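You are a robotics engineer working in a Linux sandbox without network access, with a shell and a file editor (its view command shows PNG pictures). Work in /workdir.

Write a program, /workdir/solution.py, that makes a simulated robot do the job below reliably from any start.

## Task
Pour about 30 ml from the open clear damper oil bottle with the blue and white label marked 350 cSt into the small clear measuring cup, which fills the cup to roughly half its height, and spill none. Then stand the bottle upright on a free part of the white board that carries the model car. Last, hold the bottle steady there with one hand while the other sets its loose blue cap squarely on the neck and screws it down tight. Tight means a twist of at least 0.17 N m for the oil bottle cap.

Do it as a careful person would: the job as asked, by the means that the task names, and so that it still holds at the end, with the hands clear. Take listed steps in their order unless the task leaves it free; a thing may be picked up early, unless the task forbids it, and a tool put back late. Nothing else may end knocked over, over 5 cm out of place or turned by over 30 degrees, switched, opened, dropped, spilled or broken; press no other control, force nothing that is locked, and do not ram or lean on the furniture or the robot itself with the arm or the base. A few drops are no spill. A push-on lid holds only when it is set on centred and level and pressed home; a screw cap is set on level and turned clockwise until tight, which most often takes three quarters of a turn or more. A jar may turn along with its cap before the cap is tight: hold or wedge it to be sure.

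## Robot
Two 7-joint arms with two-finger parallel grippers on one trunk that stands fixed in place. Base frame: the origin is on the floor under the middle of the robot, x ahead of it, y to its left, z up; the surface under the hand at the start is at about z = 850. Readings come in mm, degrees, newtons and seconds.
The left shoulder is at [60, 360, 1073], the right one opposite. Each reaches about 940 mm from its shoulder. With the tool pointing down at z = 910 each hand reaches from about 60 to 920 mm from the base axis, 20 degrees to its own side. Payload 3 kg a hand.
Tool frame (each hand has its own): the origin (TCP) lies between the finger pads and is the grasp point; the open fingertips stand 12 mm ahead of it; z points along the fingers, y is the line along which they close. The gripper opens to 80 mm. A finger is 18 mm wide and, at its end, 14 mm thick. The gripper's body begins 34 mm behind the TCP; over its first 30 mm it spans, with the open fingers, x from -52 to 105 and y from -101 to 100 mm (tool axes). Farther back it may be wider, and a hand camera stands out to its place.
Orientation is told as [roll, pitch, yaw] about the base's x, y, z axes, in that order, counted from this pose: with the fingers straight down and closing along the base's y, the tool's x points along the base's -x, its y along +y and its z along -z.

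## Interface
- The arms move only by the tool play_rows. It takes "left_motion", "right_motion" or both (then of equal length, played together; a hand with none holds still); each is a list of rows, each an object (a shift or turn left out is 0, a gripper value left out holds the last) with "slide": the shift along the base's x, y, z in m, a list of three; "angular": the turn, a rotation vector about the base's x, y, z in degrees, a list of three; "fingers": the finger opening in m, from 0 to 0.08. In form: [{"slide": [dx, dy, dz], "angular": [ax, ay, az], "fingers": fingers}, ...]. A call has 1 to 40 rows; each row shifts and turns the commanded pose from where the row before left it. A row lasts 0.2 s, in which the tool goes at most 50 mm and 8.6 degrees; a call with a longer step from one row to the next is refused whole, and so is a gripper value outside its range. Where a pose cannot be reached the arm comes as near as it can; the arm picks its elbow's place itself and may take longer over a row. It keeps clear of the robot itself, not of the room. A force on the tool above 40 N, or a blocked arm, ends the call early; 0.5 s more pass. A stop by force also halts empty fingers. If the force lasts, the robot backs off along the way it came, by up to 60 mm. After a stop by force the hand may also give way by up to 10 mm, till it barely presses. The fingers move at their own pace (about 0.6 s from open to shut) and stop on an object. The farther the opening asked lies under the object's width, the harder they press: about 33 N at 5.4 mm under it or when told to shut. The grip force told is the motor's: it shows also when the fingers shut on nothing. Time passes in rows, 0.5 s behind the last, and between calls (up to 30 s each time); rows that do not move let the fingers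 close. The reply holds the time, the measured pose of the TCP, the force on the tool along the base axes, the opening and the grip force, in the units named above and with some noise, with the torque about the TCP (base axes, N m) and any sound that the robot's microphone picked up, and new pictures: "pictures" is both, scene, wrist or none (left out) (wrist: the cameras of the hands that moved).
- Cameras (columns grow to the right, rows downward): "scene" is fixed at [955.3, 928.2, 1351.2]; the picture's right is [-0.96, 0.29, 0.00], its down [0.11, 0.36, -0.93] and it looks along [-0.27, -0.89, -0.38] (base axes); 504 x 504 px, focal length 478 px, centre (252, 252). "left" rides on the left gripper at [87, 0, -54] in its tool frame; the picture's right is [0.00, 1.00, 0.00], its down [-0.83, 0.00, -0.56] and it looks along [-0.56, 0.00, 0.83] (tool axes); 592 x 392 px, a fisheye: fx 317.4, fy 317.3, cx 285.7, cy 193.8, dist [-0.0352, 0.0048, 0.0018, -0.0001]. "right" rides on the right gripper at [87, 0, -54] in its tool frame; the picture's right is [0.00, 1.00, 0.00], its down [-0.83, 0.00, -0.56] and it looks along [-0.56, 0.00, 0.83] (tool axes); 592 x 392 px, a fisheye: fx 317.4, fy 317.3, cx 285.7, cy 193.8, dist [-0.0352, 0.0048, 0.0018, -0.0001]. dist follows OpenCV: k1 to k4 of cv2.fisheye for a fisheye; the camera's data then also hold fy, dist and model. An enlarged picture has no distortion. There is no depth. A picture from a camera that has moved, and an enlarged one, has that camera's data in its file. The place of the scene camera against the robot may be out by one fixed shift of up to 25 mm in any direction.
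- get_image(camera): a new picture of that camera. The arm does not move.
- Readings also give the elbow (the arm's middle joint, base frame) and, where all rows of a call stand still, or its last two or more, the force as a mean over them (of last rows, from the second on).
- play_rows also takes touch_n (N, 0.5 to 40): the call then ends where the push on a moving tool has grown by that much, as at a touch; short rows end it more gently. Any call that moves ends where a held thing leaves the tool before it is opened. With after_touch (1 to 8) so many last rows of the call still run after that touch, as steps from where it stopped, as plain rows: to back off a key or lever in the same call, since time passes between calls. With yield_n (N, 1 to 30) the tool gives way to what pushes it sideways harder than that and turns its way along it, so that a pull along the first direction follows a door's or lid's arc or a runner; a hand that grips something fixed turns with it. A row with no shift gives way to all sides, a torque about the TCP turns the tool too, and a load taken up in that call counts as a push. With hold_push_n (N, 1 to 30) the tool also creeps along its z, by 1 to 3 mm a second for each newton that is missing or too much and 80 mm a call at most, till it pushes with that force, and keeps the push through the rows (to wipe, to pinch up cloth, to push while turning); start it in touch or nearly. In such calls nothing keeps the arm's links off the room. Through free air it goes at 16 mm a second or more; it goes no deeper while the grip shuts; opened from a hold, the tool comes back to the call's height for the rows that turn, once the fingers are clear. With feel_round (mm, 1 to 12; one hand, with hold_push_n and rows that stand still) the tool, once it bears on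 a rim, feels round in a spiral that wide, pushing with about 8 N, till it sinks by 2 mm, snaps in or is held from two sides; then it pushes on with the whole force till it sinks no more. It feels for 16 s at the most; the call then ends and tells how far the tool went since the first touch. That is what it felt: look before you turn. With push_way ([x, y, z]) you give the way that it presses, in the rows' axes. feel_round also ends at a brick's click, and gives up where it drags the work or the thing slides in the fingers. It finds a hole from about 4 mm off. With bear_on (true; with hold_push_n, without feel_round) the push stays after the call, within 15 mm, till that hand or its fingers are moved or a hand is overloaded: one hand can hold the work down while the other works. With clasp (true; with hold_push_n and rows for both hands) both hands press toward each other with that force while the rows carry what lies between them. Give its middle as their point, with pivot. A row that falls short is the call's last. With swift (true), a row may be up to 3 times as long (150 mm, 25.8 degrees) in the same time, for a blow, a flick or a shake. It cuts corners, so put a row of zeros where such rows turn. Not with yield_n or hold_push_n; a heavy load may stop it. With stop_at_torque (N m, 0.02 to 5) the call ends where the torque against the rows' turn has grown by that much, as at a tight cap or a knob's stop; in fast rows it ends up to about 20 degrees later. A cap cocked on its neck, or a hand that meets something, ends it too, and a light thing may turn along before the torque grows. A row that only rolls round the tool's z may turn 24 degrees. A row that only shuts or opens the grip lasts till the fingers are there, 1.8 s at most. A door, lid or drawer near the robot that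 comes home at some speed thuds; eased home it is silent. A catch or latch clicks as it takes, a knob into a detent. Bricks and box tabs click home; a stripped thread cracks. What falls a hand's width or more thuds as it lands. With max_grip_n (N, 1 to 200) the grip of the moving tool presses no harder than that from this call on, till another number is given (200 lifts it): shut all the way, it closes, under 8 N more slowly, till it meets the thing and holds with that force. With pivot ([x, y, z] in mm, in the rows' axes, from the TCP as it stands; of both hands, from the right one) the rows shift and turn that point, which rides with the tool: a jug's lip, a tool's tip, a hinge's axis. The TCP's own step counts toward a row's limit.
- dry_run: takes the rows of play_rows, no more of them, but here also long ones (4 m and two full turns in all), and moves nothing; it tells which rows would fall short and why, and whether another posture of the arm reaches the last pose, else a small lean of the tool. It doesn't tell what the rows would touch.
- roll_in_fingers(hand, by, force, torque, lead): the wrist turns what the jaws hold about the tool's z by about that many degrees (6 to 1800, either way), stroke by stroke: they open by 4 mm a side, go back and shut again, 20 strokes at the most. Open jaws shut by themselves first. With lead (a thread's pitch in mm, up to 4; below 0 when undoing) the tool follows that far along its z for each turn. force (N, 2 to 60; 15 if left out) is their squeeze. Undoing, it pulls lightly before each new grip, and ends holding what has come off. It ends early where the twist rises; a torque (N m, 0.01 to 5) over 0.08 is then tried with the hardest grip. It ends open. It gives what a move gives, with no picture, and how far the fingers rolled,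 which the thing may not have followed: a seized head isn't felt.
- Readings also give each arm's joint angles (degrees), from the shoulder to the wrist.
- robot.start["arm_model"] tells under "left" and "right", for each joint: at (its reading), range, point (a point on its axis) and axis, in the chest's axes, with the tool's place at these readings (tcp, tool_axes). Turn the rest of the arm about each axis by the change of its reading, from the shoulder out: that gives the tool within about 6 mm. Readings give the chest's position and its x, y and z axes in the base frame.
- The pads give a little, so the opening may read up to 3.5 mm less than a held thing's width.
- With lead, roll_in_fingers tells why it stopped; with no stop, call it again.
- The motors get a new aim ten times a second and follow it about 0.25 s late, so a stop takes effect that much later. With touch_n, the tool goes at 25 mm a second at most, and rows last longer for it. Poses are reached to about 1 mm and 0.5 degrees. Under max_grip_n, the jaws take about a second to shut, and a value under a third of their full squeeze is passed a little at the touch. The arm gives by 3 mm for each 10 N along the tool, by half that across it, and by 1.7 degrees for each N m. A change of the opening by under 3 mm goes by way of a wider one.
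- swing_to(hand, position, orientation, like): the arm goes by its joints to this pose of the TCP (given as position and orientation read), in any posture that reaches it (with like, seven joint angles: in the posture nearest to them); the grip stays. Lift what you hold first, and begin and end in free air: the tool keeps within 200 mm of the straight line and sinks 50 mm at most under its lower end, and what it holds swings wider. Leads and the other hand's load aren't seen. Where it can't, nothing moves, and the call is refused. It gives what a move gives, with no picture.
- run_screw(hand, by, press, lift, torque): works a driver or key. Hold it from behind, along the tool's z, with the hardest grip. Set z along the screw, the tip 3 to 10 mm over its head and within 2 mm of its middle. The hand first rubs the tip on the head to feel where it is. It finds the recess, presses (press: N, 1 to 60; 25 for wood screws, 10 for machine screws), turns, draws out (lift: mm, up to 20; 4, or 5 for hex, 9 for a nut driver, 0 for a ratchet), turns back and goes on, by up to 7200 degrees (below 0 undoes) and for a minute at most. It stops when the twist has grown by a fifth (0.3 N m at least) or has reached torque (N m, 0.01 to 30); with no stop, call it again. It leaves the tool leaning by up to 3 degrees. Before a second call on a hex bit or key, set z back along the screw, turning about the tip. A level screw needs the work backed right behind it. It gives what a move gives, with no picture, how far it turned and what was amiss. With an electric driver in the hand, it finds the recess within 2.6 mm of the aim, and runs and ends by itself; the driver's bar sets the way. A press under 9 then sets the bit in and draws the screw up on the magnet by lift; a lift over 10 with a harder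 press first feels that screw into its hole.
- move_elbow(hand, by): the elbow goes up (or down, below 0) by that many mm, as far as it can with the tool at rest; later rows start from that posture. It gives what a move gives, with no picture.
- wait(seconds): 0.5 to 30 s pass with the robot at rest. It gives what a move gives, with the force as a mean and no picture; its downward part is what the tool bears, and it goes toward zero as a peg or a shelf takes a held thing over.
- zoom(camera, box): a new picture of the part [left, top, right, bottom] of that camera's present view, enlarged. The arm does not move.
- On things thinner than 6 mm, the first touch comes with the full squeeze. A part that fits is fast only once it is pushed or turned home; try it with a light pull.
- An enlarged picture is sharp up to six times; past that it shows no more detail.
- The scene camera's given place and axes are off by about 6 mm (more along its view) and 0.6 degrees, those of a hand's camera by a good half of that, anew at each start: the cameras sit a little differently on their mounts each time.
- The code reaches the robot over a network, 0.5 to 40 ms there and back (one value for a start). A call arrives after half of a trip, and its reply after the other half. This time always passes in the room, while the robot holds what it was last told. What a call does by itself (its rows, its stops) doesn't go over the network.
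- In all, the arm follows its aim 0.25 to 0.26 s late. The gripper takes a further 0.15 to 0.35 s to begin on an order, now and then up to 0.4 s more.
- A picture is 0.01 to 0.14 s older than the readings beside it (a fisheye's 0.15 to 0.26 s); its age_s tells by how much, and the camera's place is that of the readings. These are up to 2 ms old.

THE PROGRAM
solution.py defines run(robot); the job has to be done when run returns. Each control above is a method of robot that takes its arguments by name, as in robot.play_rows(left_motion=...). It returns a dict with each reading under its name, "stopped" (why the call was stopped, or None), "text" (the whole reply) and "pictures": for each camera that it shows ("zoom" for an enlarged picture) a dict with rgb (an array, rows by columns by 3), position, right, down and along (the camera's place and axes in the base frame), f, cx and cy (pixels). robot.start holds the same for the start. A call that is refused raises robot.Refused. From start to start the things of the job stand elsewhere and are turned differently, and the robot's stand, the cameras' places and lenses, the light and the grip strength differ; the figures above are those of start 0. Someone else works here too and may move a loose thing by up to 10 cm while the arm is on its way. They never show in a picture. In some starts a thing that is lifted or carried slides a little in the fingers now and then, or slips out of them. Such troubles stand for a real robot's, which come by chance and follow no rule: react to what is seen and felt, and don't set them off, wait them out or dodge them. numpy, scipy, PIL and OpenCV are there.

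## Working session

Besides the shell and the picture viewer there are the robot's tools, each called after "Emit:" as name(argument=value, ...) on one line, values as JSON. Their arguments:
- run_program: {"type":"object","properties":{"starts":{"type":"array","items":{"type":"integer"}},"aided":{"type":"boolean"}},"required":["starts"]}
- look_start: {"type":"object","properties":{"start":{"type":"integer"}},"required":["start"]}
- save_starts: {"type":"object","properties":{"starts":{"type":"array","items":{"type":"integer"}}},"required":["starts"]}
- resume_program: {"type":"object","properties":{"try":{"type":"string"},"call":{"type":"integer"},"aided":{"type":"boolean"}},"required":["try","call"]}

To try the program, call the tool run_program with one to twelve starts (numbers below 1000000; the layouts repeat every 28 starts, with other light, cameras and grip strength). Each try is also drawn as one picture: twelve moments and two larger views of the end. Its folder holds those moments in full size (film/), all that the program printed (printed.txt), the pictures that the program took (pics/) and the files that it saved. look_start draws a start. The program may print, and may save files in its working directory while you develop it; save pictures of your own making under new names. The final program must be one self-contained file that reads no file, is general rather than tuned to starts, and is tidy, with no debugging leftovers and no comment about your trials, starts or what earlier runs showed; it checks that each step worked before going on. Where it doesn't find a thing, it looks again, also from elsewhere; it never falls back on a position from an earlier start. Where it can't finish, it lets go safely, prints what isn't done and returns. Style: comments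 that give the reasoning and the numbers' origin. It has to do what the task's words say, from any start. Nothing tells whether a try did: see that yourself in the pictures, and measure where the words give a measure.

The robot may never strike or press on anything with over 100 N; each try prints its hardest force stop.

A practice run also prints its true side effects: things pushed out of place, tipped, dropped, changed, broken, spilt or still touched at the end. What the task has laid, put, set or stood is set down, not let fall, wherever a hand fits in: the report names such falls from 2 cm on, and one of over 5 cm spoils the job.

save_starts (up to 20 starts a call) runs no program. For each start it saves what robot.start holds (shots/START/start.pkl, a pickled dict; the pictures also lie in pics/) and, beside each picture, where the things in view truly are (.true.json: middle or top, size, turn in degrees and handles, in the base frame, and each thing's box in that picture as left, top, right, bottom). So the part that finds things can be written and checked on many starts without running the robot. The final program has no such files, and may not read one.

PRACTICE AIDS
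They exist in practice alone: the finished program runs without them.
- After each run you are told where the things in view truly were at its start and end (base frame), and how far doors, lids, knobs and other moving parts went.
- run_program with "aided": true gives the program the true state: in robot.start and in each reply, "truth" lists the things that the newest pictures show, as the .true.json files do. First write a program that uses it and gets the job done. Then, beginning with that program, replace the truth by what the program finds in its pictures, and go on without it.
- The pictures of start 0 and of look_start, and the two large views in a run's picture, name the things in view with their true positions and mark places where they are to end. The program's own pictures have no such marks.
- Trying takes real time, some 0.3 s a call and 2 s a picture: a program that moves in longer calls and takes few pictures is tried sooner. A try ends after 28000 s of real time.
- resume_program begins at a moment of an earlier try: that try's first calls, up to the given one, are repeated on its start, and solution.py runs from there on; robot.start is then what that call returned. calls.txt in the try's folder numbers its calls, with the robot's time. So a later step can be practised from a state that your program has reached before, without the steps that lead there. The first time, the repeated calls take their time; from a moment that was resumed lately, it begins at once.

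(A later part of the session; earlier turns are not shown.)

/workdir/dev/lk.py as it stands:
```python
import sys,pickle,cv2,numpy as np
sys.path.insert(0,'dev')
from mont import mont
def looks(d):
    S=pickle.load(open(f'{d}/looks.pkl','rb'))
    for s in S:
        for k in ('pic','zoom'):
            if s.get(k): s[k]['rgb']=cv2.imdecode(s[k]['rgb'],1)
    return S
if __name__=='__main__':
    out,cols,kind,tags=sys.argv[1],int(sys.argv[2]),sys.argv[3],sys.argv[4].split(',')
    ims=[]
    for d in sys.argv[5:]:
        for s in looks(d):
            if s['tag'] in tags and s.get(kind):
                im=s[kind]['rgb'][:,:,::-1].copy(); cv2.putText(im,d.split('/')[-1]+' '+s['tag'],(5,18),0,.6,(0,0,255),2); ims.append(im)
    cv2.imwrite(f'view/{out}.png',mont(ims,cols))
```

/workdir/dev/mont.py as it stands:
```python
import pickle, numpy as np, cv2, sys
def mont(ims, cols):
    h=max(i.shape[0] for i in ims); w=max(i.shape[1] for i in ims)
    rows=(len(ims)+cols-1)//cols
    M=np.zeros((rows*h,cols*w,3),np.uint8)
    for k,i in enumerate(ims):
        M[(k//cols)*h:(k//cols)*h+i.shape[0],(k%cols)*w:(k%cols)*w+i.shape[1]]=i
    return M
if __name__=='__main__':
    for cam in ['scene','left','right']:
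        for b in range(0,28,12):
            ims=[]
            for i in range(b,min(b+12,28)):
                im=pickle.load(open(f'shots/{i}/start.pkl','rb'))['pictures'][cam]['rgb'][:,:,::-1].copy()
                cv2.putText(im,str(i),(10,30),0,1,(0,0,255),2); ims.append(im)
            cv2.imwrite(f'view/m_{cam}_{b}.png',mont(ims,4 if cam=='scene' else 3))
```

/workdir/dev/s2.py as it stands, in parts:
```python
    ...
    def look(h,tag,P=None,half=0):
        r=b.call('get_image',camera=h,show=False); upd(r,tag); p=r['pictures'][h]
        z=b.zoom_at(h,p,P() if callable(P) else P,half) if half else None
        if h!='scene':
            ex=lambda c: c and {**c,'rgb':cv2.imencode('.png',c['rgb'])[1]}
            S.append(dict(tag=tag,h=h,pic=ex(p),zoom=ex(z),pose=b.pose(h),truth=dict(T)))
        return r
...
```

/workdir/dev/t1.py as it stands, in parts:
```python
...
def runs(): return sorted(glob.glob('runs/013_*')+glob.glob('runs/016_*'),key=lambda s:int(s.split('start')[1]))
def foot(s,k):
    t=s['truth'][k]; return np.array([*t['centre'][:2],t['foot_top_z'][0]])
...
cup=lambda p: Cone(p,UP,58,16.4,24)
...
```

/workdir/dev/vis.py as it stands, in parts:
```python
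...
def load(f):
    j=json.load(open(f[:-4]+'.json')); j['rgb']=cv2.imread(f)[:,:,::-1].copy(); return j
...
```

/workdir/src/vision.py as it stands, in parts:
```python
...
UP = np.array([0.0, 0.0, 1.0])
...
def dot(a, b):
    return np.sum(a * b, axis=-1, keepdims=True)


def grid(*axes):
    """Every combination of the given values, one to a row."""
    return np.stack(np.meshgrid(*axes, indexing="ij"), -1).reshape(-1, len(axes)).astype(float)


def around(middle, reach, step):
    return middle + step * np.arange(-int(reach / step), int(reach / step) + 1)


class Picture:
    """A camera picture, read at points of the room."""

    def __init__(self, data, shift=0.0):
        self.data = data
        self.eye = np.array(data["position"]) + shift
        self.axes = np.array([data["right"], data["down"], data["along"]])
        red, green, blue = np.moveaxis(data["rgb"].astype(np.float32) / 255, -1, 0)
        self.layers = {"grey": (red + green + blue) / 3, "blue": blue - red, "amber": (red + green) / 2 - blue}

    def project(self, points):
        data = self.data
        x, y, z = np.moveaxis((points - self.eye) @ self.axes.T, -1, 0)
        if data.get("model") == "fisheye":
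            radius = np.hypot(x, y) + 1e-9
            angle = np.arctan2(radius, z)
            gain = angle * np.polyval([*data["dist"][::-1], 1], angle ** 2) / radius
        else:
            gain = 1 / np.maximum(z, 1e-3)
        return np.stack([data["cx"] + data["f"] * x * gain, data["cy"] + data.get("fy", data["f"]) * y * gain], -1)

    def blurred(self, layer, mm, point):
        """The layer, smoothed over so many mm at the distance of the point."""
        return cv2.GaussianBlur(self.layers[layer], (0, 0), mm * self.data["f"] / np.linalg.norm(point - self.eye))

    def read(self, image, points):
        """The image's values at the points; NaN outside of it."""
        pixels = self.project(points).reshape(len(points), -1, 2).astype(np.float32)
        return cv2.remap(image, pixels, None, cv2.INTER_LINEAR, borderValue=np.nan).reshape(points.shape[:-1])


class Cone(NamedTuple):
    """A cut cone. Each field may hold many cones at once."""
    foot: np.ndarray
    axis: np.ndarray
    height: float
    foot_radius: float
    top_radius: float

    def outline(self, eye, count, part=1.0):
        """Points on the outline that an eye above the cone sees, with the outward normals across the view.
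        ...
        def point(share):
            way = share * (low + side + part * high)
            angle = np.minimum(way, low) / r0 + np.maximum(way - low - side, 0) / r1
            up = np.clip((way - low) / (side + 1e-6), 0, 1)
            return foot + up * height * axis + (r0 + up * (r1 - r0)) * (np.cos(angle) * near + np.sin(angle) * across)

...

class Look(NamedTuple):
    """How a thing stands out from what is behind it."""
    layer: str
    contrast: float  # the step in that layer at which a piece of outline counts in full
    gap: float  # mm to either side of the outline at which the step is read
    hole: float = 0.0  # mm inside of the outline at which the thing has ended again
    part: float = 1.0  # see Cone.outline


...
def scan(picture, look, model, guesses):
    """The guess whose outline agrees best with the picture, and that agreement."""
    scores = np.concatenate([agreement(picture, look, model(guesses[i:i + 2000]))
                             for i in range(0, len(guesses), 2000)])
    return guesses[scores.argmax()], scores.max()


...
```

```bash
cd /workdir; cat > dev/t2.py <<'EOF'
from t1 import *
import vision
def allruns(): return runs()+[f'runs/017_start{k}' for k in (17,19,20,21,22)]
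if __name__=='__main__':
  D=[]
  for d in allruns():
    o_=d[5:]
    for s in looks(d):
        if s['tag'] not in ('survey2','cuptop','tilt50'): continue
        pic=Picture(s['zoom']); g=pic.layers['grey']; G=Picture(s['pic']).layers['grey']; f=foot(s,'cup')
        pic.layers['haze']=-np.abs(g-.68); L=Look('haze',.06,2.)
        b,sc=scan(pic,L,cup,grid(around(f[0],10,1),around(f[1],10,1),[f[2]]))
        P,N=cup(b).outline(pic.eye,32); B=pic.blurred('grey',1.2,b); i,o=pic.read(B,P-2.5*N),pic.read(B,P+2.5*N)
        D+=list(zip(o,i)); 
        o_+=' | p98 %.2f out %.2f in %.2f sc %.2f %s'%(np.percentile(G,98),np.nanmedian(o),np.nanmedian(i),sc,(b-f)[:2])
    print(o_)
  D=np.array(D); D=D[np.isfinite(D).all(1)]
  for lo in np.arange(0,1.1,.1):
    k=(D[:,0]>lo)&(D[:,0]<lo+.1)
    if k.sum()>5: print('%.2f'%np.median(D[k,0]),k.sum(),np.percentile(D[k,1]-D[k,0],[5,25,50,75,95]))
EOF
python dev/t2.py
```

```text
013_start1 | p98 1.00 out 0.43 in 0.59 sc 0.94 [0. 1.] | p98 0.97 out 0.46 in 0.61 sc 0.94 [-1.  1.] | p98 0.82 out 0.47 in 0.61 sc 0.83 [1. 2.]
013_start2 | p98 0.96 out 0.43 in 0.54 sc 0.89 [-1.  3.] | p98 0.93 out 0.46 in 0.60 sc 0.92 [1. 3.] | p98 0.83 out 0.47 in 0.65 sc 0.85 [ 2. -3.]
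016_start3 | p98 0.94 out 0.38 in 0.51 sc 0.85 [-1. -1.] | p98 0.88 out 0.43 in 0.57 sc 0.89 [ 0. -3.] | p98 0.78 out 0.45 in 0.59 sc 0.91 [3. 5.]
016_start4 | p98 0.98 out 0.45 in 0.58 sc 0.87 [-2. -2.] | p98 0.99 out 0.50 in 0.62 sc 0.90 [-3. -1.] | p98 0.88 out 0.51 in 0.65 sc 0.69 [3. 2.]
016_start5 | p98 1.00 out 0.58 in 0.71 sc 0.80 [3. 0.] | p98 1.00 out 0.52 in 0.67 sc 0.92 [ 3. -1.] | p98 1.00 out 0.49 in 0.64 sc 0.83 [-1. -1.]
016_start6 | p98 0.89 out 0.41 in 0.53 sc 0.90 [3. 2.] | p98 0.88 out 0.42 in 0.55 sc 0.77 [ 5. -2.] | p98 0.79 out 0.45 in 0.58 sc 0.88 [-3.  0.]
013_start7 | p98 0.99 out 0.35 in 0.43 sc 0.64 [ 1. -2.] | p98 1.00 out 0.48 in 0.60 sc 0.89 [0. 0.] | p98 0.86 out 0.47 in 0.64 sc 0.90 [ 1. -1.]
016_start8 | p98 1.00 out 0.56 in 0.70 sc 0.78 [ 0. -4.] | p98 0.96 out 0.60 in 0.68 sc 0.33 [-1.  9.] | p98 0.88 out 0.56 in 0.71 sc 0.64 [-5.  0.]
016_start9 | p98 0.89 out 0.46 in 0.56 sc 0.76 [2. 4.] | p98 0.82 out 0.47 in 0.59 sc 0.88 [3. 1.] | p98 0.83 out 0.48 in 0.63 sc 0.80 [ 1. -4.]
016_start10 | p98 0.99 out 0.49 in 0.66 sc 0.96 [7. 4.] | p98 0.99 out 0.47 in 0.62 sc 0.96 [6. 3.] | p98 0.81 out 0.50 in 0.63 sc 0.88 [-4. -5.]
016_start11 | p98 0.95 out 0.45 in 0.58 sc 0.93 [-1.  2.] | p98 0.97 out 0.48 in 0.61 sc 0.96 [-1.  1.] | p98 0.82 out 0.46 in 0.63 sc 0.94 [ 0. -1.]
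016_start12 | p98 0.78 out 0.43 in 0.52 sc 0.81 [-1. -4.] | p98 0.88 out 0.44 in 0.57 sc 0.92 [ 0. -4.] | p98 0.77 out 0.45 in 0.58 sc 0.92 [1. 3.]
016_start13 | p98 0.96 out 0.45 in 0.56 sc 0.91 [ 0. -2.] | p98 0.95 out 0.44 in 0.57 sc 0.96 [-2. -2.] | p98 0.79 out 0.48 in 0.63 sc 0.90 [-2.  3.]
016_start14 | p98 1.00 out 0.52 in 0.64 sc 0.96 [6. 2.] | p98 1.00 out 0.47 in 0.60 sc 0.91 [3. 2.] | p98 0.84 out 0.53 in 0.69 sc 0.63 [-3. -5.]
016_start15 | p98 0.91 out 0.40 in 0.51 sc 0.83 [ 1. -1.] | p98 0.94 out 0.44 in 0.58 sc 0.88 [3. 0.] | p98 0.78 out 0.44 in 0.63 sc 0.95 [-2. -1.]
013_start18 | p98 1.00 out 0.53 in 0.70 sc 0.94 [ 0. -1.] | p98 1.00 out 0.57 in 0.75 sc 0.53 [-2. -2.] | p98 0.89 out 0.60 in 0.74 sc 0.47 [-2. -3.]
017_start17 | p98 0.92 out 0.79 in 0.66 sc 0.79 [-1. -3.] | p98 0.94 out 0.51 in 0.60 sc 0.65 [-1. -5.] | p98 0.76 out 0.85 in 0.76 sc 0.79 [-3.  5.]
017_start19 | p98 0.98 out 0.77 in 0.71 sc 0.44 [-5. -1.] | p98 0.93 out 0.81 in 0.73 sc 0.76 [-3. -2.] | p98 0.83 out 0.74 in 0.68 sc 0.17 [3. 4.]
017_start20 | p98 1.00 out 0.68 in 0.73 sc 0.33 [ 8. -1.] | p98 1.00 out 0.71 in 0.74 sc 0.33 [ 7. -1.] | p98 1.00 out 0.61 in 0.73 sc 0.38 [-2.  2.]
017_start21 | p98 1.00 out 0.54 in 0.65 sc 0.80 [2. 1.] | p98 1.00 out 0.53 in 0.63 sc 0.83 [3. 1.] | p98 0.90 out 0.57 in 0.67 sc 0.73 [-1.  0.]
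017_start22 | p98 0.89 out 0.49 in 0.61 sc 0.91 [ 1. -3.] | p98 0.94 out 0.52 in 0.66 sc 0.85 [ 1. -2.] | p98 0.81 out 0.45 in 0.62 sc 0.91 [-5. -2.]
0.07 24 [0.42 0.46 0.49 0.53 0.58]
0.14 23 [0.3  0.38 0.42 0.48 0.54]
0.27 26 [0.11 0.25 0.31 0.35 0.36]
0.38 209 [0.06 0.12 0.18 0.23 0.38]
0.46 893 [0.05 0.1  0.14 0.18 0.34]
0.54 519 [0.02 0.08 0.11 0.15 0.22]
0.63 116 [-0.05  0.03  0.07  0.11  0.16]
0.77 106 [-0.17 -0.1  -0.06 -0.02  0.06]
0.84 90 [-0.21 -0.1  -0.07 -0.03  0.  ]
0.92 10 [-0.17 -0.11 -0.06 -0.04  0.  ]
```

```bash
cd /workdir; cat > dev/t3.py <<'EOF'
from t2 import *
def opened(pic,p,mm):
    k=int(mm*pic.data['f']/np.linalg.norm(p-pic.eye))|1
    return cv2.morphologyEx(pic.layers['grey'],cv2.MORPH_OPEN,cv2.getStructuringElement(cv2.MORPH_ELLIPSE,(k,k)))
def cupscore(pic,G,gap,n,mm,hi=.35):
    p=np.median(G,0); pic.layers['o']=opened(pic,p,mm) if mm else pic.layers['grey']; B=pic.blurred('o',gap/2,p); out=[]
    for k in range(0,len(G),2000):
        P,N=cup(G[k:k+2000]).outline(pic.eye,n); i,o=pic.read(B,P-gap*N),pic.read(B,P+gap*N); s=i-o
        r=np.where(o<.68,np.tanh(s/.06)*(s<.1+.7*(.8-o)),np.tanh(-s/.025)*(s>-.25))*(i>.33)
        out.append(np.nan_to_num(r).mean(1))
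    return np.concatenate(out)
if __name__=='__main__':
  A={d:{s['tag']:s for s in looks(d) if s['tag'] in('survey1','survey2','cuptop','tilt50','tilt70','tilt76')} for d in allruns()}
  for kind,tag,gap,n,mm,st in [('pic','survey1',2.5,32,0,3),('pic','survey1',2.5,32,5,3),('pic','survey2',2.5,32,0,3),('pic','survey2',2.5,32,5,3),('pic','tilt50',2.5,32,5,3),('zoom','survey2',1.,64,0,1),('zoom','survey2',1.,64,4,1),('zoom','tilt50',1.,64,0,1),('zoom','tilt50',1.,64,4,1),('zoom','tilt70',1.,64,4,1),('zoom','tilt76',1.,64,4,1)]:
    T=[];F=[]
    for d in A:
        s=A[d][tag]; pic=Picture(s[kind]); f=foot(s,'cup')
        G=grid(np.arange(400,860,st),np.arange(0,620,st),[853]) if kind=='pic' else grid(around(f[0],40,st),around(f[1],40,st),[853])
        sc=cupscore(pic,G,gap,n,mm); r=np.linalg.norm(G-f,axis=1); T.append(sc[r<12].max()); F.append(sc[r>25].max())
    print(kind,tag,gap,mm); print('  T',np.round(np.array(T)*100).astype(int)); print('  F',np.round(np.array(F)*100).astype(int))
EOF
python dev/t3.py
```

```text
pic survey1 2.5 0
  T [92 76 87 82 84 89 77 70 87 87 86 84 86 90 81 79 95 85 91 83 84]
  F [58 74 74 67 63 72 62 74 64 72 67 78 78 66 85 75 63 73 56 67 68]
pic survey1 2.5 5
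  T [94 76 89 82 85 90 77 69 85 87 86 84 87 91 80 80 96 80 92 82 81]
  F [55 74 73 67 62 66 61 74 62 71 67 80 76 66 87 72 64 74 54 67 66]
pic survey2 2.5 0
  T [94 86 84 80 93 87 72 88 80 94 91 67 91 91 85 96 87 96 90 81 90]
  F [54 58 65 57 54 58 60 63 55 79 55 65 60 60 59 55 58 56 59 60 68]
pic survey2 2.5 5
  T [94 90 89 86 93 91 75 87 76 94 95 71 92 94 85 98 92 96 93 88 91]
  F [55 53 68 56 58 57 51 61 50 75 51 63 60 68 63 55 59 56 55 60 67]
pic tilt50 2.5 5
  T [89 93 88 84 86 91 88 93 78 91 97 79 92 97 90 96 26 61 92 68 98]
  F [59 80 53 67 56 53 60 72 58 64 66 58 53 70 55 80 48 56 70 50 76]
zoom survey2 1.0 0
  T [81 89 80 83 80 67 59 86 67 92 88 71 89 90 74 89 77 95 52 80 71]
  F [34 35 39 41 55 34 43 51 40 39 34 39 35 49 39 49 36 31 62 39 34]
zoom survey2 1.0 4
  T [93 84 85 89 94 81 69 81 65 97 96 82 94 96 77 96 82 90 92 84 92]
  F [26 28 21 31 30 27 29 27 30 28 31 28 27 28 21 28 29 30 32 27 27]
zoom tilt50 1.0 0
  T [60 93 74 63 68 63 85 83 80 90 88 73 86 90 89 77 77 83 62 73 56]
  F [39 49 36 44 40 40 40 53 40 41 36 37 36 50 34 49 35 28 56 47 44]
zoom tilt50 1.0 4
  T [84 91 90 59 69 76 91 87 78 97 98 88 95 97 89 95 84 61 71 73 74]
  F [34 37 32 35 33 33 27 34 33 30 28 30 34 30 34 31 27 23 32 32 29]
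zoom tilt70 1.0 4
  T [60 68 74 42 69 51 77 63 72 98 84 71 73 59 75 62 60 61 54 83 56]
  F [43 55 39 55 40 38 36 38 47 34 40 37 38 43 43 38 37 27 39 41 37]
zoom tilt76 1.0 4
  T [51 67 74 45 68 50 62 65 81 68 79 68 69 56 70 66 55 60 57 69 60]
  F [32 34 31 49 32 33 31 31 37 35 35 28 36 33 29 34 40 25 39 46 36]
```

```bash
cd /workdir; python dev/lk.py a 3 pic tilt50,tilt70,tilt76 runs/017_start17 runs/017_start19 runs/017_start20
```

```text
(no output)
```

View /workdir/view/a.png

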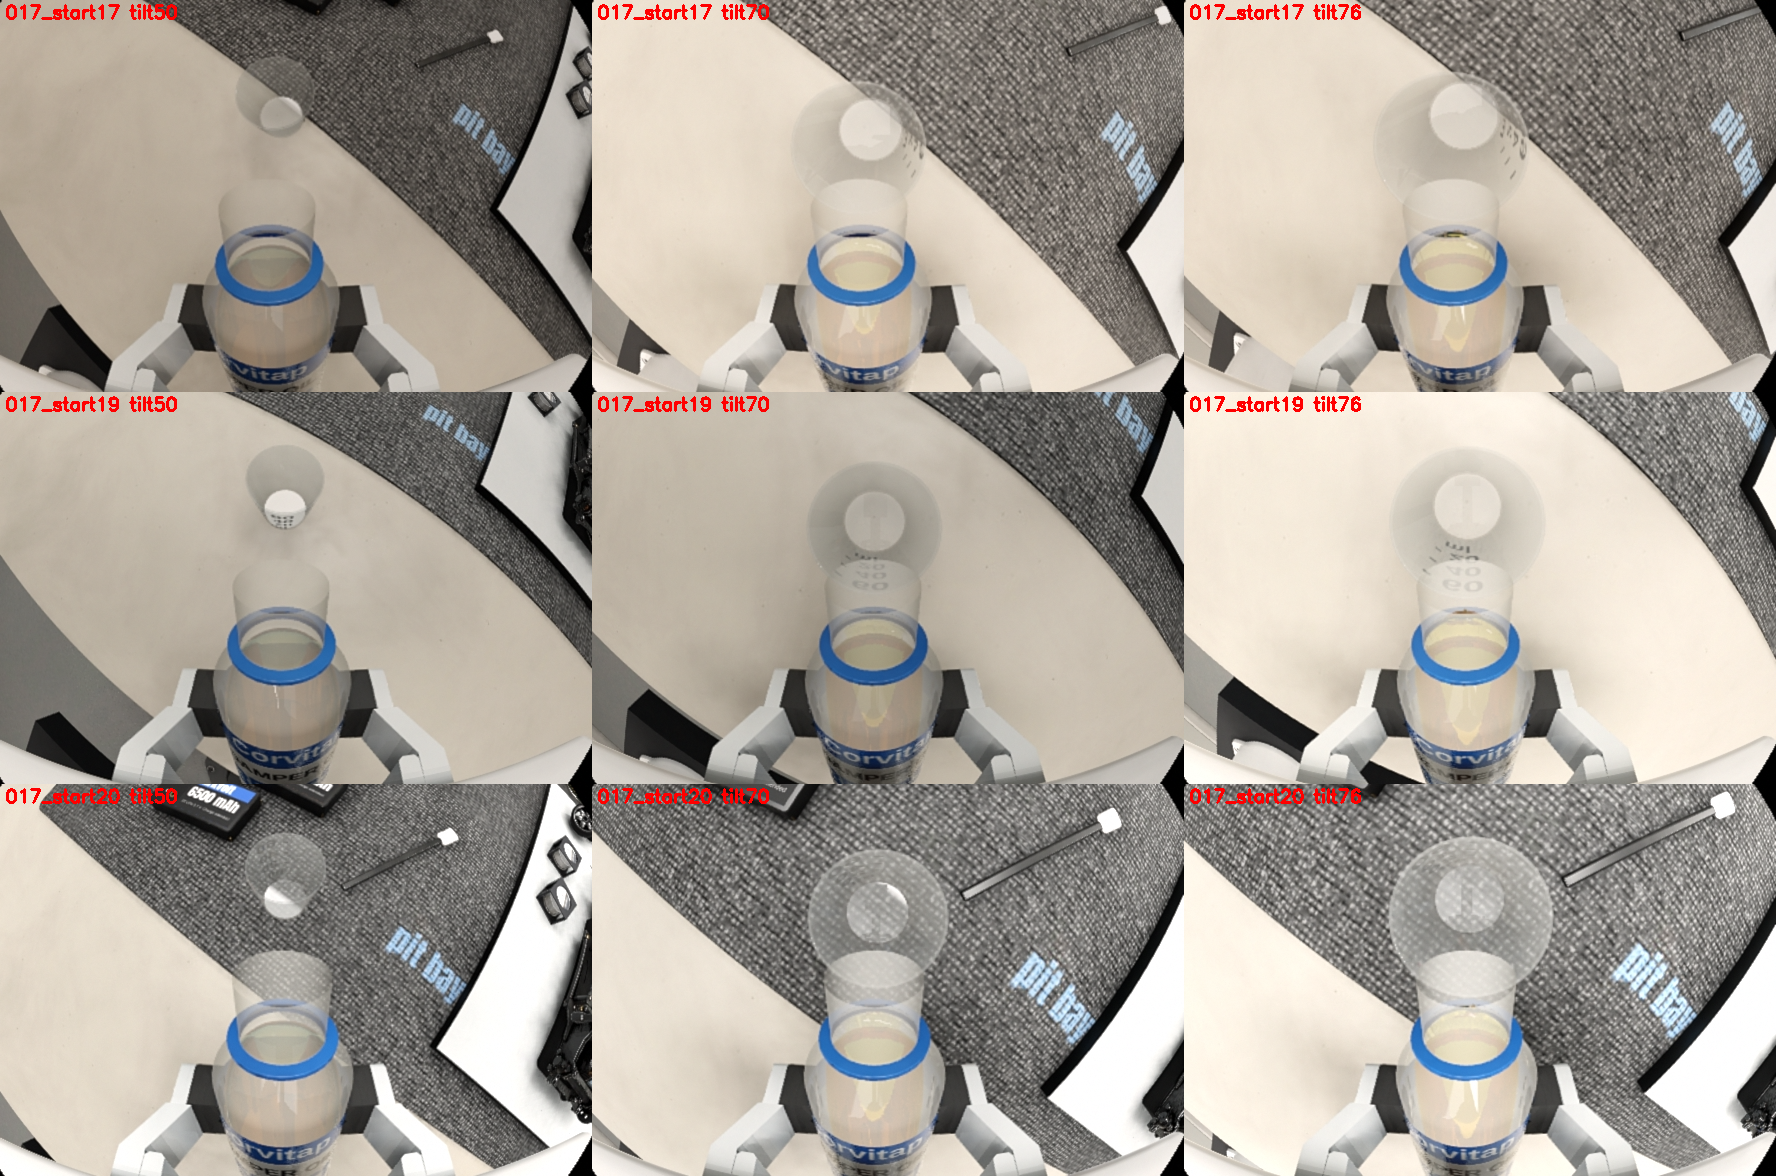

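```bash
cd /workdir; cat > dev/t3.py <<'EOF'
from t2 import *
def cupscore(pic,G,gap,n,mm,d1=.06,d2=.025):
    p=np.median(G,0); k=int(mm*pic.data['f']/np.linalg.norm(p-pic.eye))|1; K=cv2.getStructuringElement(cv2.MORPH_ELLIPSE,(k,k))
    lo,hi=(cv2.morphologyEx(pic.layers['grey'],m,K) for m in (cv2.MORPH_OPEN,cv2.MORPH_CLOSE))
    pic.layers['o']=lo; pic.layers['t']=lo-1.5*(hi-lo); B=pic.blurred('o',gap/2,p); Tb=pic.blurred('t',gap/2,p); out=[]
    for k in range(0,len(G),2000):
        P,N=cup(G[k:k+2000]).outline(pic.eye,n); i,o=pic.read(B,P-gap*N),pic.read(B,P+gap*N); s=i-o; t=pic.read(Tb,P+gap*N)
        r=np.where(t<.5,np.tanh(s/d1)*(s<.1+.7*(.8-o)),np.tanh(-s/d2)*(s>-.25))*(i>.3)
        out.append(np.nan_to_num(r).mean(1))
    return np.concatenate(out)
if __name__=='__main__':
  A={d:{s['tag']:s for s in looks(d) if s['tag'] in('survey1','survey2','cuptop','tilt50','tilt70','tilt76')} for d in allruns()}
  for kind,tag,gap,n,mm,st in [('pic','survey1',2.,48,5,2),('pic','survey2',2.5,32,5,3),('pic','survey2',2.,48,5,2),('pic','tilt50',2.5,32,5,3),('pic','tilt50',2,48,5,2),('zoom','survey2',1.,64,4,1),('zoom','tilt50',1.,64,4,1),('zoom','tilt50',1.3,64,4,1),('zoom','tilt70',1.,64,4,1),('zoom','tilt70',1.5,64,4,1),('zoom','tilt76',1.,64,4,1),('zoom','tilt76',1.5,64,4,1)]:
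    T=[];F=[]
    for d in A:
        s=A[d][tag]; pic=Picture(s[kind]); f=foot(s,'cup')
        G=grid(np.arange(400,860,st),np.arange(0,620,st),[853]) if kind=='pic' else grid(around(f[0],40,st),around(f[1],40,st),[853])
        sc=cupscore(pic,G,gap,n,mm); r=np.linalg.norm(G-f,axis=1); F.append(sc[r>25].max())
        if kind=='zoom':
            b=G[np.where(r<12,sc,-1).argmax()]; T.append(cupscore(pic,grid(around(b[0],4,.7),around(b[1],4,.7),around(b[2],8,1)),gap,n,mm).max())
        else: T.append(sc[r<12].max())
    print(kind,tag,gap,mm); print('  T',np.round(np.array(T)*100).astype(int)); print('  F',np.round(np.array(F)*100).astype(int))
EOF
python dev/t3.py
```

```text
pic survey1 2.0 5
  T [90 76 87 23 29 89 82 52 75 85 83 73 85 59 77 79 93 85 60 39 89]
  F [51 65 63 74 71 67 70 76 61 67 60 80 68 64 85 72 66 60 60 70 69]
pic survey2 2.5 5
  T [94 90 89 68 83 91 72 42 76 94 95 76 92 65 85 98 92 96 82 61 91]
  F [52 53 73 69 59 53 59 62 58 77 53 62 62 69 65 50 60 67 59 61 69]
pic survey2 2.0 5
  T [91 89 87 40 77 89 70 37 72 88 94 71 81 58 82 90 90 97 77 53 89]
  F [52 48 63 62 56 49 51 61 49 67 54 61 60 66 60 49 57 63 56 56 63]
pic tilt50 2.5 5
  T [93 98 96 84 86 92 88 93 87 91 97 91 92 97 95 96 88 96 92 78 98]
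  F [73 77 73 77 67 63 74 69 74 72 75 58 70 68 62 74 71 64 72 71 76]
pic tilt50 2 5
  T [92 98 93 78 84 88 89 93 85 91 97 87 91 96 93 95 90 94 86 81 97]
  F [65 66 60 78 64 58 64 68 67 56 73 54 70 60 51 68 63 66 71 65 74]
zoom survey2 1.0 4
  T [96 89 86 90 97 96 70 87 67 99 96 84 96 96 78 97 85 95 98 94 96]
  F [28 30 25 30 30 28 30 29 37 31 27 28 25 27 24 28 29 30 31 32 30]
zoom tilt50 1.0 4
  T [98 92 97 94 98 98 97 93 81 97 98 97 97 99 88 96 84 98 96 87 98]
  F [35 36 32 45 34 35 28 36 37 32 31 29 31 36 33 31 30 31 37 34 33]
zoom tilt50 1.3 4
  T [98 93 98 96 98 99 98 95 84 98 99 98 98 99 91 98 90 98 95 90 99]
  F [42 35 33 45 33 35 31 39 40 36 30 33 36 37 37 35 33 38 42 39 35]
zoom tilt70 1.0 4
  T [ 73  73  77  60  74  69  78  65  67 100  72  79  68  71  71  65  60  84  65  85  71]
  F [51 58 42 54 37 54 47 47 45 37 47 44 47 43 45 39 44 46 41 38 39]
zoom tilt70 1.5 4
  T [ 78  73  79  61  77  77  80  66  70 100  75  81  73  75  76  68  62  89  68  92  75]
  F [56 59 53 64 45 59 56 59 59 43 68 49 63 52 57 45 49 57 48 41 47]
zoom tilt76 1.0 4
  T [73 72 80 60 72 66 68 67 73 68 77 71 71 70 78 67 57 72 70 72 74]
  F [38 34 34 44 37 39 37 35 41 36 36 40 33 47 40 33 44 40 41 46 33]
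zoom tilt76 1.5 4
  T [83 74 81 61 78 66 71 80 82 74 88 74 77 71 78 78 66 81 88 82 86]
  F [51 45 45 48 39 50 44 36 44 44 41 49 40 48 50 37 57 51 39 63 41]
```

```bash
cd /workdir; python - <<'EOF'
s=open('src/vision.py').read()
i=s.index('class Picture:'); j=s.index('class Cone(')
s=s[:i]+'''class Picture:
    """A camera picture, read at points of the room."""

    def __init__(self, data, shift=0.0):
        self.data = data
        self.eye = np.array(data["position"]) + shift
        self.axes = np.array([data["right"], data["down"], data["along"]])
        red, green, blue = np.moveaxis(data["rgb"].astype(np.float32) / 255, -1, 0)
        self.grey = (red + green + blue) / 3
        self.colours = {"blue": blue - red, "amber": (red + green) / 2 - blue}
        # The exposure drifts. Table, board and gripper are white, and one of them is nearly always in view.
        self.white = max(np.percentile(self.grey, 98), 0.7)

    def project(self, points):
        data = self.data
        x, y, z = np.moveaxis((points - self.eye) @ self.axes.T, -1, 0)
        if data.get("model") == "fisheye":
            radius = np.hypot(x, y) + 1e-9
            angle = np.arctan2(radius, z)
            gain = angle * np.polyval([*data["dist"][::-1], 1], angle ** 2) / radius
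        else:
            gain = 1 / np.maximum(z, 1e-3)
        return np.stack([data["cx"] + data["f"] * x * gain, data["cy"] + data.get("fy", data["f"]) * y * gain], -1)

    def scale(self, point):
        """Pixels to the mm at the distance of the point."""
        return self.data["f"] / np.linalg.norm(point - self.eye)

    def read(self, image, points):
        """The values of an image made from this picture, at rows of points; NaN outside of it."""
        pixels = self.project(points).astype(np.float32)
        return cv2.remap(image, pixels, None, cv2.INTER_LINEAR, borderValue=np.nan)


'''+s[j:]
i=s.index('class Look(')
s=s[:i]+'''class Coloured(NamedTuple):
    """The look of a thing that has more of a colour than what is behind it."""
    colour: str
    contrast: float  # the step in that colour at which a piece of outline counts nearly in full
    gap: float  # mm to either side of the outline at which the step is read
    hole: float = 0.0  # mm inside of the outline at which the colour has ended again
    part: float = 1.0  # see Cone.outline

    def judge(self, picture, scale):
        image = blur(picture.colours[self.colour], scale * self.gap / 2)

        def rate(cones):
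            points, normals = cones.outline(picture.eye, 32, self.part)
            inside, outside = (picture.read(image, points + way * normals) for way in (-self.gap, self.gap))
            if self.hole:
                outside = np.maximum(outside, picture.read(image, points - self.hole * normals))
            return np.tanh((inside - outside) / self.contrast)
        return rate


class Clear(NamedTuple):
    """The look of clear plastic: a haze that lightens the dark, woven mat and dims the plain white table."""
    gap: float

    def judge(self, picture, scale):
        # Over 4 mm, two threads of the weave, the mat has dark and light spots and the table has none.
        disc = cv2.getStructuringElement(cv2.MORPH_ELLIPSE, (max(int(4 * scale), 4) | 1,) * 2)
        dark, light = (blur(cv2.morphologyEx(picture.grey, way, disc), scale * self.gap / 2)
                       for way in (cv2.MORPH_OPEN, cv2.MORPH_CLOSE))
        plain = (dark - 1.5 * (light - dark)) / picture.white

        def rate(cones):
            points, normals = cones.outline(picture.eye, 48)
            inside, outside = (picture.read(dark, points + way * normals) for way in (-self.gap, self.gap))
            step = inside - outside
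            # The haze goes about half way to a light grey; an opaque thing makes a larger step.
            lightens = np.tanh(step / 0.06) * (step < 0.1 + 0.7 * (0.8 - outside))
            dims = np.tanh(-step / 0.025) * (step > -0.25)
            return np.where(picture.read(plain, points + self.gap * normals) < 0.65, lightens, dims) * (inside > 0.3)
        return rate


def blur(image, pixels):
    return cv2.GaussianBlur(image, (0, 0), pixels)


def rate(picture, look, model, guesses):
    """For each guess, how well the outline of the model's cone shows in the picture, from -1 to 1."""
    judge = look.judge(picture, picture.scale(model(guesses.mean(0)).foot))
    batches = np.array_split(guesses, len(guesses) // 2000 + 1)
    return np.concatenate([np.nan_to_num(judge(model(batch))).mean(1) for batch in batches])


def scan(picture, look, model, guesses):
    """The guess that shows best in the picture, and its rating."""
    ratings = rate(picture, look, model, guesses)
    return guesses[ratings.argmax()], ratings.max()


def refine(picture, look, model, values):
    """Fits the model to the colour edges next to its outline, within an ever narrower band."""
    image = blur(picture.colours[look.colour], picture.scale(model(values).foot) * look.gap / 6)
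    for band in look.gap * np.array([1.2, 0.8, 0.5, 0.35, 0.35]):
        points, normals = model(values).outline(picture.eye, 80, look.part)
        offsets = np.linspace(-3, 3, 61) * band
        profiles = picture.read(image, points[:, None] + offsets[:, None] * normals[:, None])
        steps = np.nan_to_num(-gaussian_filter1d(profiles, 1.5, order=1)) * np.exp(-0.5 * (offsets / band) ** 2)
        edges = points + offsets[steps.argmax(1), None] * normals
        weights = np.clip(steps.max(1) / (np.median(steps.max(1)) + 1e-9), 0, 1)

        def misfit(trial):
            return weights * dot(model(trial).outline(picture.eye, 80, look.part)[0] - edges, normals)[:, 0]

        values = least_squares(misfit, values, loss="cauchy", f_scale=band / 4, max_nfev=15).x
    return values
'''
open('src/vision.py','w').write(s)
EOF
cat > dev/t1.py <<'EOF'
import sys,glob,time; sys.path[:0]=['dev','src']
from vision import *
from lk import looks
from mont import mont
np.set_printoptions(precision=1,suppress=True,linewidth=220)
def runs(): return sorted(glob.glob('runs/013_*')+glob.glob('runs/016_*'),key=lambda s:int(s.split('start')[1]))
def allruns(): return runs()+[f'runs/017_start{k}' for k in (17,19,20,21,22)]
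def foot(s,k):
    t=s['truth'][k]; return np.array([*t['centre'][:2],t['foot_top_z'][0]])
ring=lambda p: Cone(p+93.8*UP,UP,1.3,12.8,12.8)
cup=lambda p: Cone(p,UP,58,16.4,24)
cap=lambda p: Cone(p,UP,15.5,13,13)
RING=Coloured('blue',.15,1.2,5); CAP=Coloured('blue',.25,2.)
def draw(pic,cone,im=None,col=(0,0,255),n=40,part=1):
    if im is None: im=pic.data['rgb'][:,:,::-1].copy()
    for u in pic.project(cone.outline(pic.eye,n,part)[0]): cv2.circle(im,(int(round(u[0])),int(round(u[1]))),1,col,-1)
    return im
def fine(s,look,model,f,shift=np.zeros(3),zr=6,kind='zoom'):
    pic=Picture(s[kind],s['pose'][1]@shift)
    b,sc=scan(pic,look,model,grid(around(f[0],10,1),around(f[1],10,1),around(f[2],zr,2))); b=refine(pic,look,model,b)
    return b,rate(pic,look,model,b[None])[0],pic
def calib(S,tags,k,look,model,z):
    A=[];y=[]
    for t in tags:
        s=S[t]; b,sc,_=fine(s,look,model,foot(s,k)); A.append(np.c_[np.eye(3)[:,:2],-s['pose'][1]]); y.append(b-z*UP)
    return np.linalg.lstsq(np.vstack(A),np.concatenate(y),rcond=None)[0][2:]
EOF
cat > dev/t4.py <<'EOF'
from t1 import *
import pickle
O={}
for d in allruns():
    S={s['tag']:s for s in looks(d)}
    o=calib(S,['bottletop0','bottletop90'],'bottle',RING,ring,850); t=f'{d[5:]:12}{o}'
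    for tag in ['bottletop0','bottletop90','pre100','pre45','pre0','gripped']:
        b,sc,_=fine(S[tag],RING,ring,foot(S[tag],'bottle'),o); t+=f' {b-foot(S[tag],"bottle")}{sc:.2f}'
    p,R=S['gripped']['pose']; t+=f' in hand {R.T@(b-p)}'
    print(t); O[d]=[o,None]
    if 'cap0' in S:
        o=calib(S,['cap90','cap0'],'cap',CAP,cap,853); t=f'{"":12}{o}'; O[d][1]=o
        for tag in ['cap90','cap0','cap35','capgripped']:
            b,sc,_=fine(S[tag],CAP,cap,foot(S[tag],'cap'),o); t+=f' {b-foot(S[tag],"cap")}{sc:.2f}'
        p,R=S['capgripped']['pose']; t+=f' in hand {R.T@(b-p)}'
        print(t)
pickle.dump(O,open('dev/offs.pkl','wb'))
EOF
python dev/t4.py
```

```text
013_start1  [-2.8 -1.1  4.1] [-0.6  0.1  0.2]0.98 [-0.6  0.1 -0.2]0.98 [ 0.   0.7 -0.7]0.82 [-0.3  0.   0.9]0.81 [-0.4 -0.4  0.3]0.96 [-0.6  0.6  0.7]0.96 in hand [-61.5  -0.5  -0.2]
            [ 8.6  1.5 -8.3] [ 0.3 -0.  -0.2]0.79 [ 0.3 -0.   0.2]0.93 [0.3 0.3 1.7]0.88 [-0.   0.4  2.9]0.71 in hand [ 0.1  0.6 10.6]
013_start2  [ 0.4 -3.2 -3.1] [0.8 0.2 0.2]0.98 [ 0.8  0.2 -0.2]0.98 [ 1.1  1.2 -1.5]0.89 [ 0.8  0.8 -0.6]0.88 [ 0.2  0.9 -0.3]0.95 [ 0.4  0.6 -0.2]0.95 in hand [-62.1   0.1   1.6]
            [ 2.8 -2.8 -7.8] [ 0.1 -0.2  0.2]0.81 [ 0.1 -0.2 -0.2]0.94 [ 0.5 -0.5  2.4]0.92 [ 0.4 -0.5  1.3]0.74 in hand [-0.3 -0.1 11.5]
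016_start3  [-4.2  2.7  1.2] [ 1.1 -0.5  0.1]0.97 [ 1.1 -0.5 -0.2]0.98 [ 1.5 -0.5 -0.7]0.86 [ 1.2  1.1 -0.9]0.82 [ 1.   0.3 -0.4]0.92 [ 0.8  0.6 -0.4]0.92 in hand [-62.3   0.7   2. ]
            [-2.2  0.3  1.6] [ 0.3 -0.5 -0.2]0.78 [ 0.4 -0.6  0.1]0.93 [ 1.  -1.1  1.6]0.88 [ 0.7 -1.1  1.5]0.74 in hand [-0.6 -0.9 12.8]
016_start4  [-5.   0.1  3.1] [-0.  -0.7 -0.1]0.98 [-0.  -0.7  0.1]0.98 [ 0.1 -0.3 -0.2]0.85 [-0.  -0.4 -0.2]0.81 [ 0.2 -1.   0. ]0.93 [ 0.6 -0.6 -0.1]0.94 in hand [-62.3   1.   -0.1]
            [ 5.7 -1.  -3.1] [-0.1 -0.2  0.2]0.78 [-0.1 -0.2 -0.2]0.91 [ 0.  -0.5  1.4]0.85 [-0.9 -0.3  1.8]0.70 in hand [ 0.7 -0.1 11.8]
016_start5  [-0.9  1.1  3. ] [ 1.2 -0.8 -0.1]0.99 [ 1.2 -0.8  0.1]0.98 [ 2.4  0.  -1.7]0.92 [ 1.9  0.6 -0.6]0.90 [ 1.3  0.  -0.4]0.97 [ 0.9  0.5 -0.2]0.97 in hand [-62.2   0.5   0.9]
            [ 1.6  0.3 -4.9] [ 0.7 -0.4 -0. ]0.82 [ 0.7 -0.4  0.1]0.95 [ 0.5 -0.2  0.7]0.92 [ 0.1 -0.4  2.1]0.74 in hand [ 0.4 -0.3 10.8]
016_start6  [-1.   1.9  7.5] [-0.6  0.1 -0.2]0.98 [-0.6  0.1  0.3]0.97 [ 0.5 -1.1  0.3]0.85 [ 0.4 -0.5  0.2]0.83 [ 0.2 -0.8  0.5]0.96 [ 0.3 -0.8  0.5]0.96 in hand [-61.3   0.9   0.4]
            [ 6.  -2.9 -5.1] [0.2 0.3 0.3]0.79 [ 0.2  0.3 -0.3]0.92 [0.2 0.9 0.7]0.87 [-0.2  0.6  1.5]0.71 in hand [ 0.7  0.8 12. ]
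013_start7  [-0.7  0.2  0.1] [-0.2  0.2  0.5]0.97 [-0.2  0.2 -0.5]0.98 [ 1.1 -1.8 -0.7]0.74 [ 0.2 -2.4  1.4]0.77 [ 0.4 -1.4  0.4]0.78 [ 0.4 -1.3  0.4]0.75 in hand [-61.2   1.8   0.2]
            [-0.7 -1.3  2. ] [0.  0.4 0.4]0.77 [ 0.   0.4 -0.5]0.93 [0.2 0.2 1. ]0.89 [ 0.2 -0.8  1.9]0.80 in hand [-0.4 -0.5 11.8]
016_start8  [0.4 4.1 0.4] [-0.8 -0.8 -0.3]0.99 [-0.8 -0.7  0.3]0.98 [ 1.1  0.5 -1.5]0.91 [-0.4 -0.   0. ]0.91 [-0.7 -0.4  0.1]0.97 [-0.3 -0.7  0.2]0.96 in hand [-61.4  -0.2  -0.5]
            [ 0.2 -1.9 -2.9] [0.  0.5 0.1]0.82 [ 0.   0.5 -0.1]0.93 [0.3 0.  0.3]0.86 [-0.2 -0.1  1.7]0.74 in hand [ 0.6  0.  11.4]
016_start9  [ 3.7 -1.9 -2.4] [ 0.7 -0.8  0.3]0.98 [ 0.7 -0.8 -0.3]0.97 [ 0.8 -1.6  0.3]0.88 [ 0.6 -0.5  0.3]0.88 [ 0.3 -0.7 -0.2]0.95 [ 0.8 -0.2 -0.2]0.95 in hand [-61.8   0.8  -0.8]
            [ 4.3 -2.7 -3.9] [-0.4 -0.5 -0. ]0.82 [-0.4 -0.5  0.1]0.94 [ 0.  -0.5  1.3]0.91 [-0.8 -1.1  2.5]0.72 in hand [ 0.3 -0.9 10.4]
016_start10 [ 4.8 -2.1  0.5] [-0.7  0.1 -0.1]0.98 [-0.7  0.1 -0. ]0.99 [-1.2  1.6 -1.2]0.90 [-0.9  1.5  0.1]0.90 [-0.8  0.7  0.3]0.96 [-0.6  1.2  0.4]0.96 in hand [-61.7  -0.8   0.6]
            [ 0.8 -0.4  1.8] [0.9 0.5 0. ]0.80 [0.9 0.5 0. ]0.94 [ 1.3 -0.4  0. ]0.89 [ 0.8 -0.3  1.8]0.76 in hand [-1.6 -0.3 11.7]
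016_start11 [ 0.6 -1.  -3.2] [-0.   0.3 -0.1]0.97 [0.  0.3 0.2]0.96 [ 0.5  1.  -0.4]0.86 [ 0.1  0.9 -0.5]0.83 [-0.2  1.1 -0.4]0.95 [-0.1  1.  -0.3]0.95 in hand [-63.2  -1.5   0.4]
            [-4.3 -1.2  2.5] [ 0.4 -0.3  0. ]0.79 [ 0.4 -0.3 -0. ]0.93 [ 0.7 -0.4  1.9]0.89 [ 0.5 -0.3  1.8]0.78 in hand [-0.7  0.2 11.3]
016_start12 [-2.9  3.5  1.7] [ 0.7 -1.4 -0.1]0.98 [ 0.7 -1.4  0.1]0.97 [ 1.  -1.1 -0.6]0.86 [ 0.9 -0.9 -0.9]0.83 [ 0.3 -1.3 -0.5]0.94 [ 0.8 -1.7 -0.4]0.94 in hand [-62.2   1.3   0.2]
            [ 0.7 -1.2 -2.5] [-0.3  0.1 -0.1]0.83 [-0.3  0.1 -0. ]0.95 [-0.2  0.3  1.4]0.94 [-0.2 -0.1  1.7]0.80 in hand [-0.2 -0.1 11.5]
016_start13 [ 0.   2.3 -1.4] [-0.7  0.4 -0.2]0.97 [-0.7  0.4  0.2]0.97 [ 0.3  1.2 -0.2]0.88 [-0.1  0.4  0.8]0.84 [-0.7 -0.1  0.3]0.95 [-0.6 -0.1  0.2]0.95 in hand [-62.   -0.1  -1.3]
            [ 4.  -0.1 -6.5] [0.9 0.2 0.2]0.79 [ 0.9  0.2 -0.2]0.91 [ 0.9 -0.4  1. ]0.88 [ 1.1 -0.6  1.2]0.74 in hand [-0.8 -0.6 12.3]
016_start14 [ 4.7 -1.5 -4.5] [0.8 0.5 0.2]0.77 [ 0.8  0.5 -0.2]0.98 [ 1.9  0.4 -1.1]0.76 [1.4 0.2 0.2]0.74 [2.1 1.  0.6]0.89 [1.4 0.9 0.4]0.88 in hand [-62.6  -0.8   0.8]
            [ 3.4 -1.9 -2.7] [ 0.3 -0.8  0.3]0.79 [ 0.4 -0.8 -0.4]0.93 [ 0.3 -0.9  1.1]0.93 [ 0.4 -1.1  1.6]0.77 in hand [ 1.  -1.2 10.5]
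016_start15 [0.9 0.9 2.6] [-0.1  0.1 -0.2]0.98 [-0.2  0.1  0.1]0.97 [ 0.2 -0.3 -0.6]0.87 [-0.4 -0.4 -0.4]0.86 [ 0.1 -0.4  0. ]0.95 [ 0.  -1.2  0.1]0.94 in hand [-62.5   0.7  -1.6]
            [  1.2  -1.5 -10. ] [0.4 0.3 0.3]0.80 [ 0.5  0.3 -0.4]0.92 [0.8 0.8 1.8]0.84 [ 0.4 -0.   1.4]0.69 in hand [-0.5  0.4 11.7]
013_start18 [ 0.5  1.4 -1.1] [-0.7 -1.1  0. ]0.99 [-0.7 -1.   0. ]0.98 [ 1.  -0.6 -2.1]0.92 [ 0.7 -1.  -0.1]0.90 [ 0.8 -0.9  0.5]0.96 [ 0.3 -1.3  0.1]0.97 in hand [-63.    1.   -0.9]
            [ 2.4 -2.3 -6.6] [-0.6 -0.3  0. ]0.81 [-0.6 -0.3 -0.1]0.95 [-0.8 -0.6  1.4]0.90 [-1.  -0.1  2.2]0.74 in hand [ 1.1 -0.1 11.2]
017_start17 [-1.5  4.7  1.3] [-0.7 -1.3  0.2]0.97 [-0.7 -1.3 -0.2]0.98 [-0.3 -0.7 -2.2]0.81 [-0.7 -1.3 -0.4]0.81 [ 0.1 -0.7 -1. ]0.85 [-0.7 -0.9 -0.9]0.86 in hand [-62.7   1.3  -0.8]
017_start19 [-2.6  1.4 -0.6] [ 0.1  0.5 -0.3]0.97 [0.1 0.5 0.4]0.96 [ 0.2  0.2 -0.1]0.87 [ 0.6  0.1 -0.9]0.84 [ 0.7  0.8 -0.1]0.92 [0.1 0.2 0. ]0.94 in hand [-62.1  -0.1   0.6]
017_start20 [-3.3  1.2  1.8] [0.2 1.  0.2]0.99 [ 0.2  1.  -0.1]0.98 [ 0.9  1.1 -0.2]0.87 [0.1 0.  0.2]0.85 [0.9 0.2 0.3]0.93 [0.7 0.9 0.1]0.94 in hand [-61.4  -0.7   0.7]
017_start21 [ 0.2 -0.4  2.2] [ 0.3  0.8 -0.3]0.98 [0.3 0.8 0.3]0.98 [0.3 0.4 0.8]0.86 [-0.7  0.7 -0.1]0.84 [-1.   0.7  0.4]0.93 [-0.2  1.4 -0.3]0.93 in hand [-62.5  -0.6  -0.9]
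017_start22 [ 7.1  1.  -9.7] [-0.8 -0.8  0.5]0.97 [-0.8 -0.7 -0.5]0.98 [ 0.7  0.1 -2.2]0.89 [-0.1  0.4 -0.3]0.86 [-0.7  0.6  0.1]0.93 [-0.8  0.7  0. ]0.95 in hand [-61.6  -0.7  -0.3]
```

```bash
cd /workdir; cat > dev/t5.py <<'EOF'
from t1 import *
import pickle
O=pickle.load(open('dev/offs.pkl','rb')); ims=[]
for d in ['runs/016_start5','runs/016_start14']:
    S={s['tag']:s for s in looks(d)}
    for tag in ['cap90','cap0','capgripped']:
        b,sc,pic=fine(S[tag],CAP,cap,foot(S[tag],'cap'),O[d][1]); ims.append(draw(pic,cap(b)))
    ims.append(S['hover']['zoom']['rgb'][:,:,::-1])
im=mont(ims,4); cv2.imwrite('view/a.png',cv2.resize(im,None,fx=.8,fy=.8,interpolation=cv2.INTER_AREA))
EOF
python dev/t5.py
```

```text
(no output)
```

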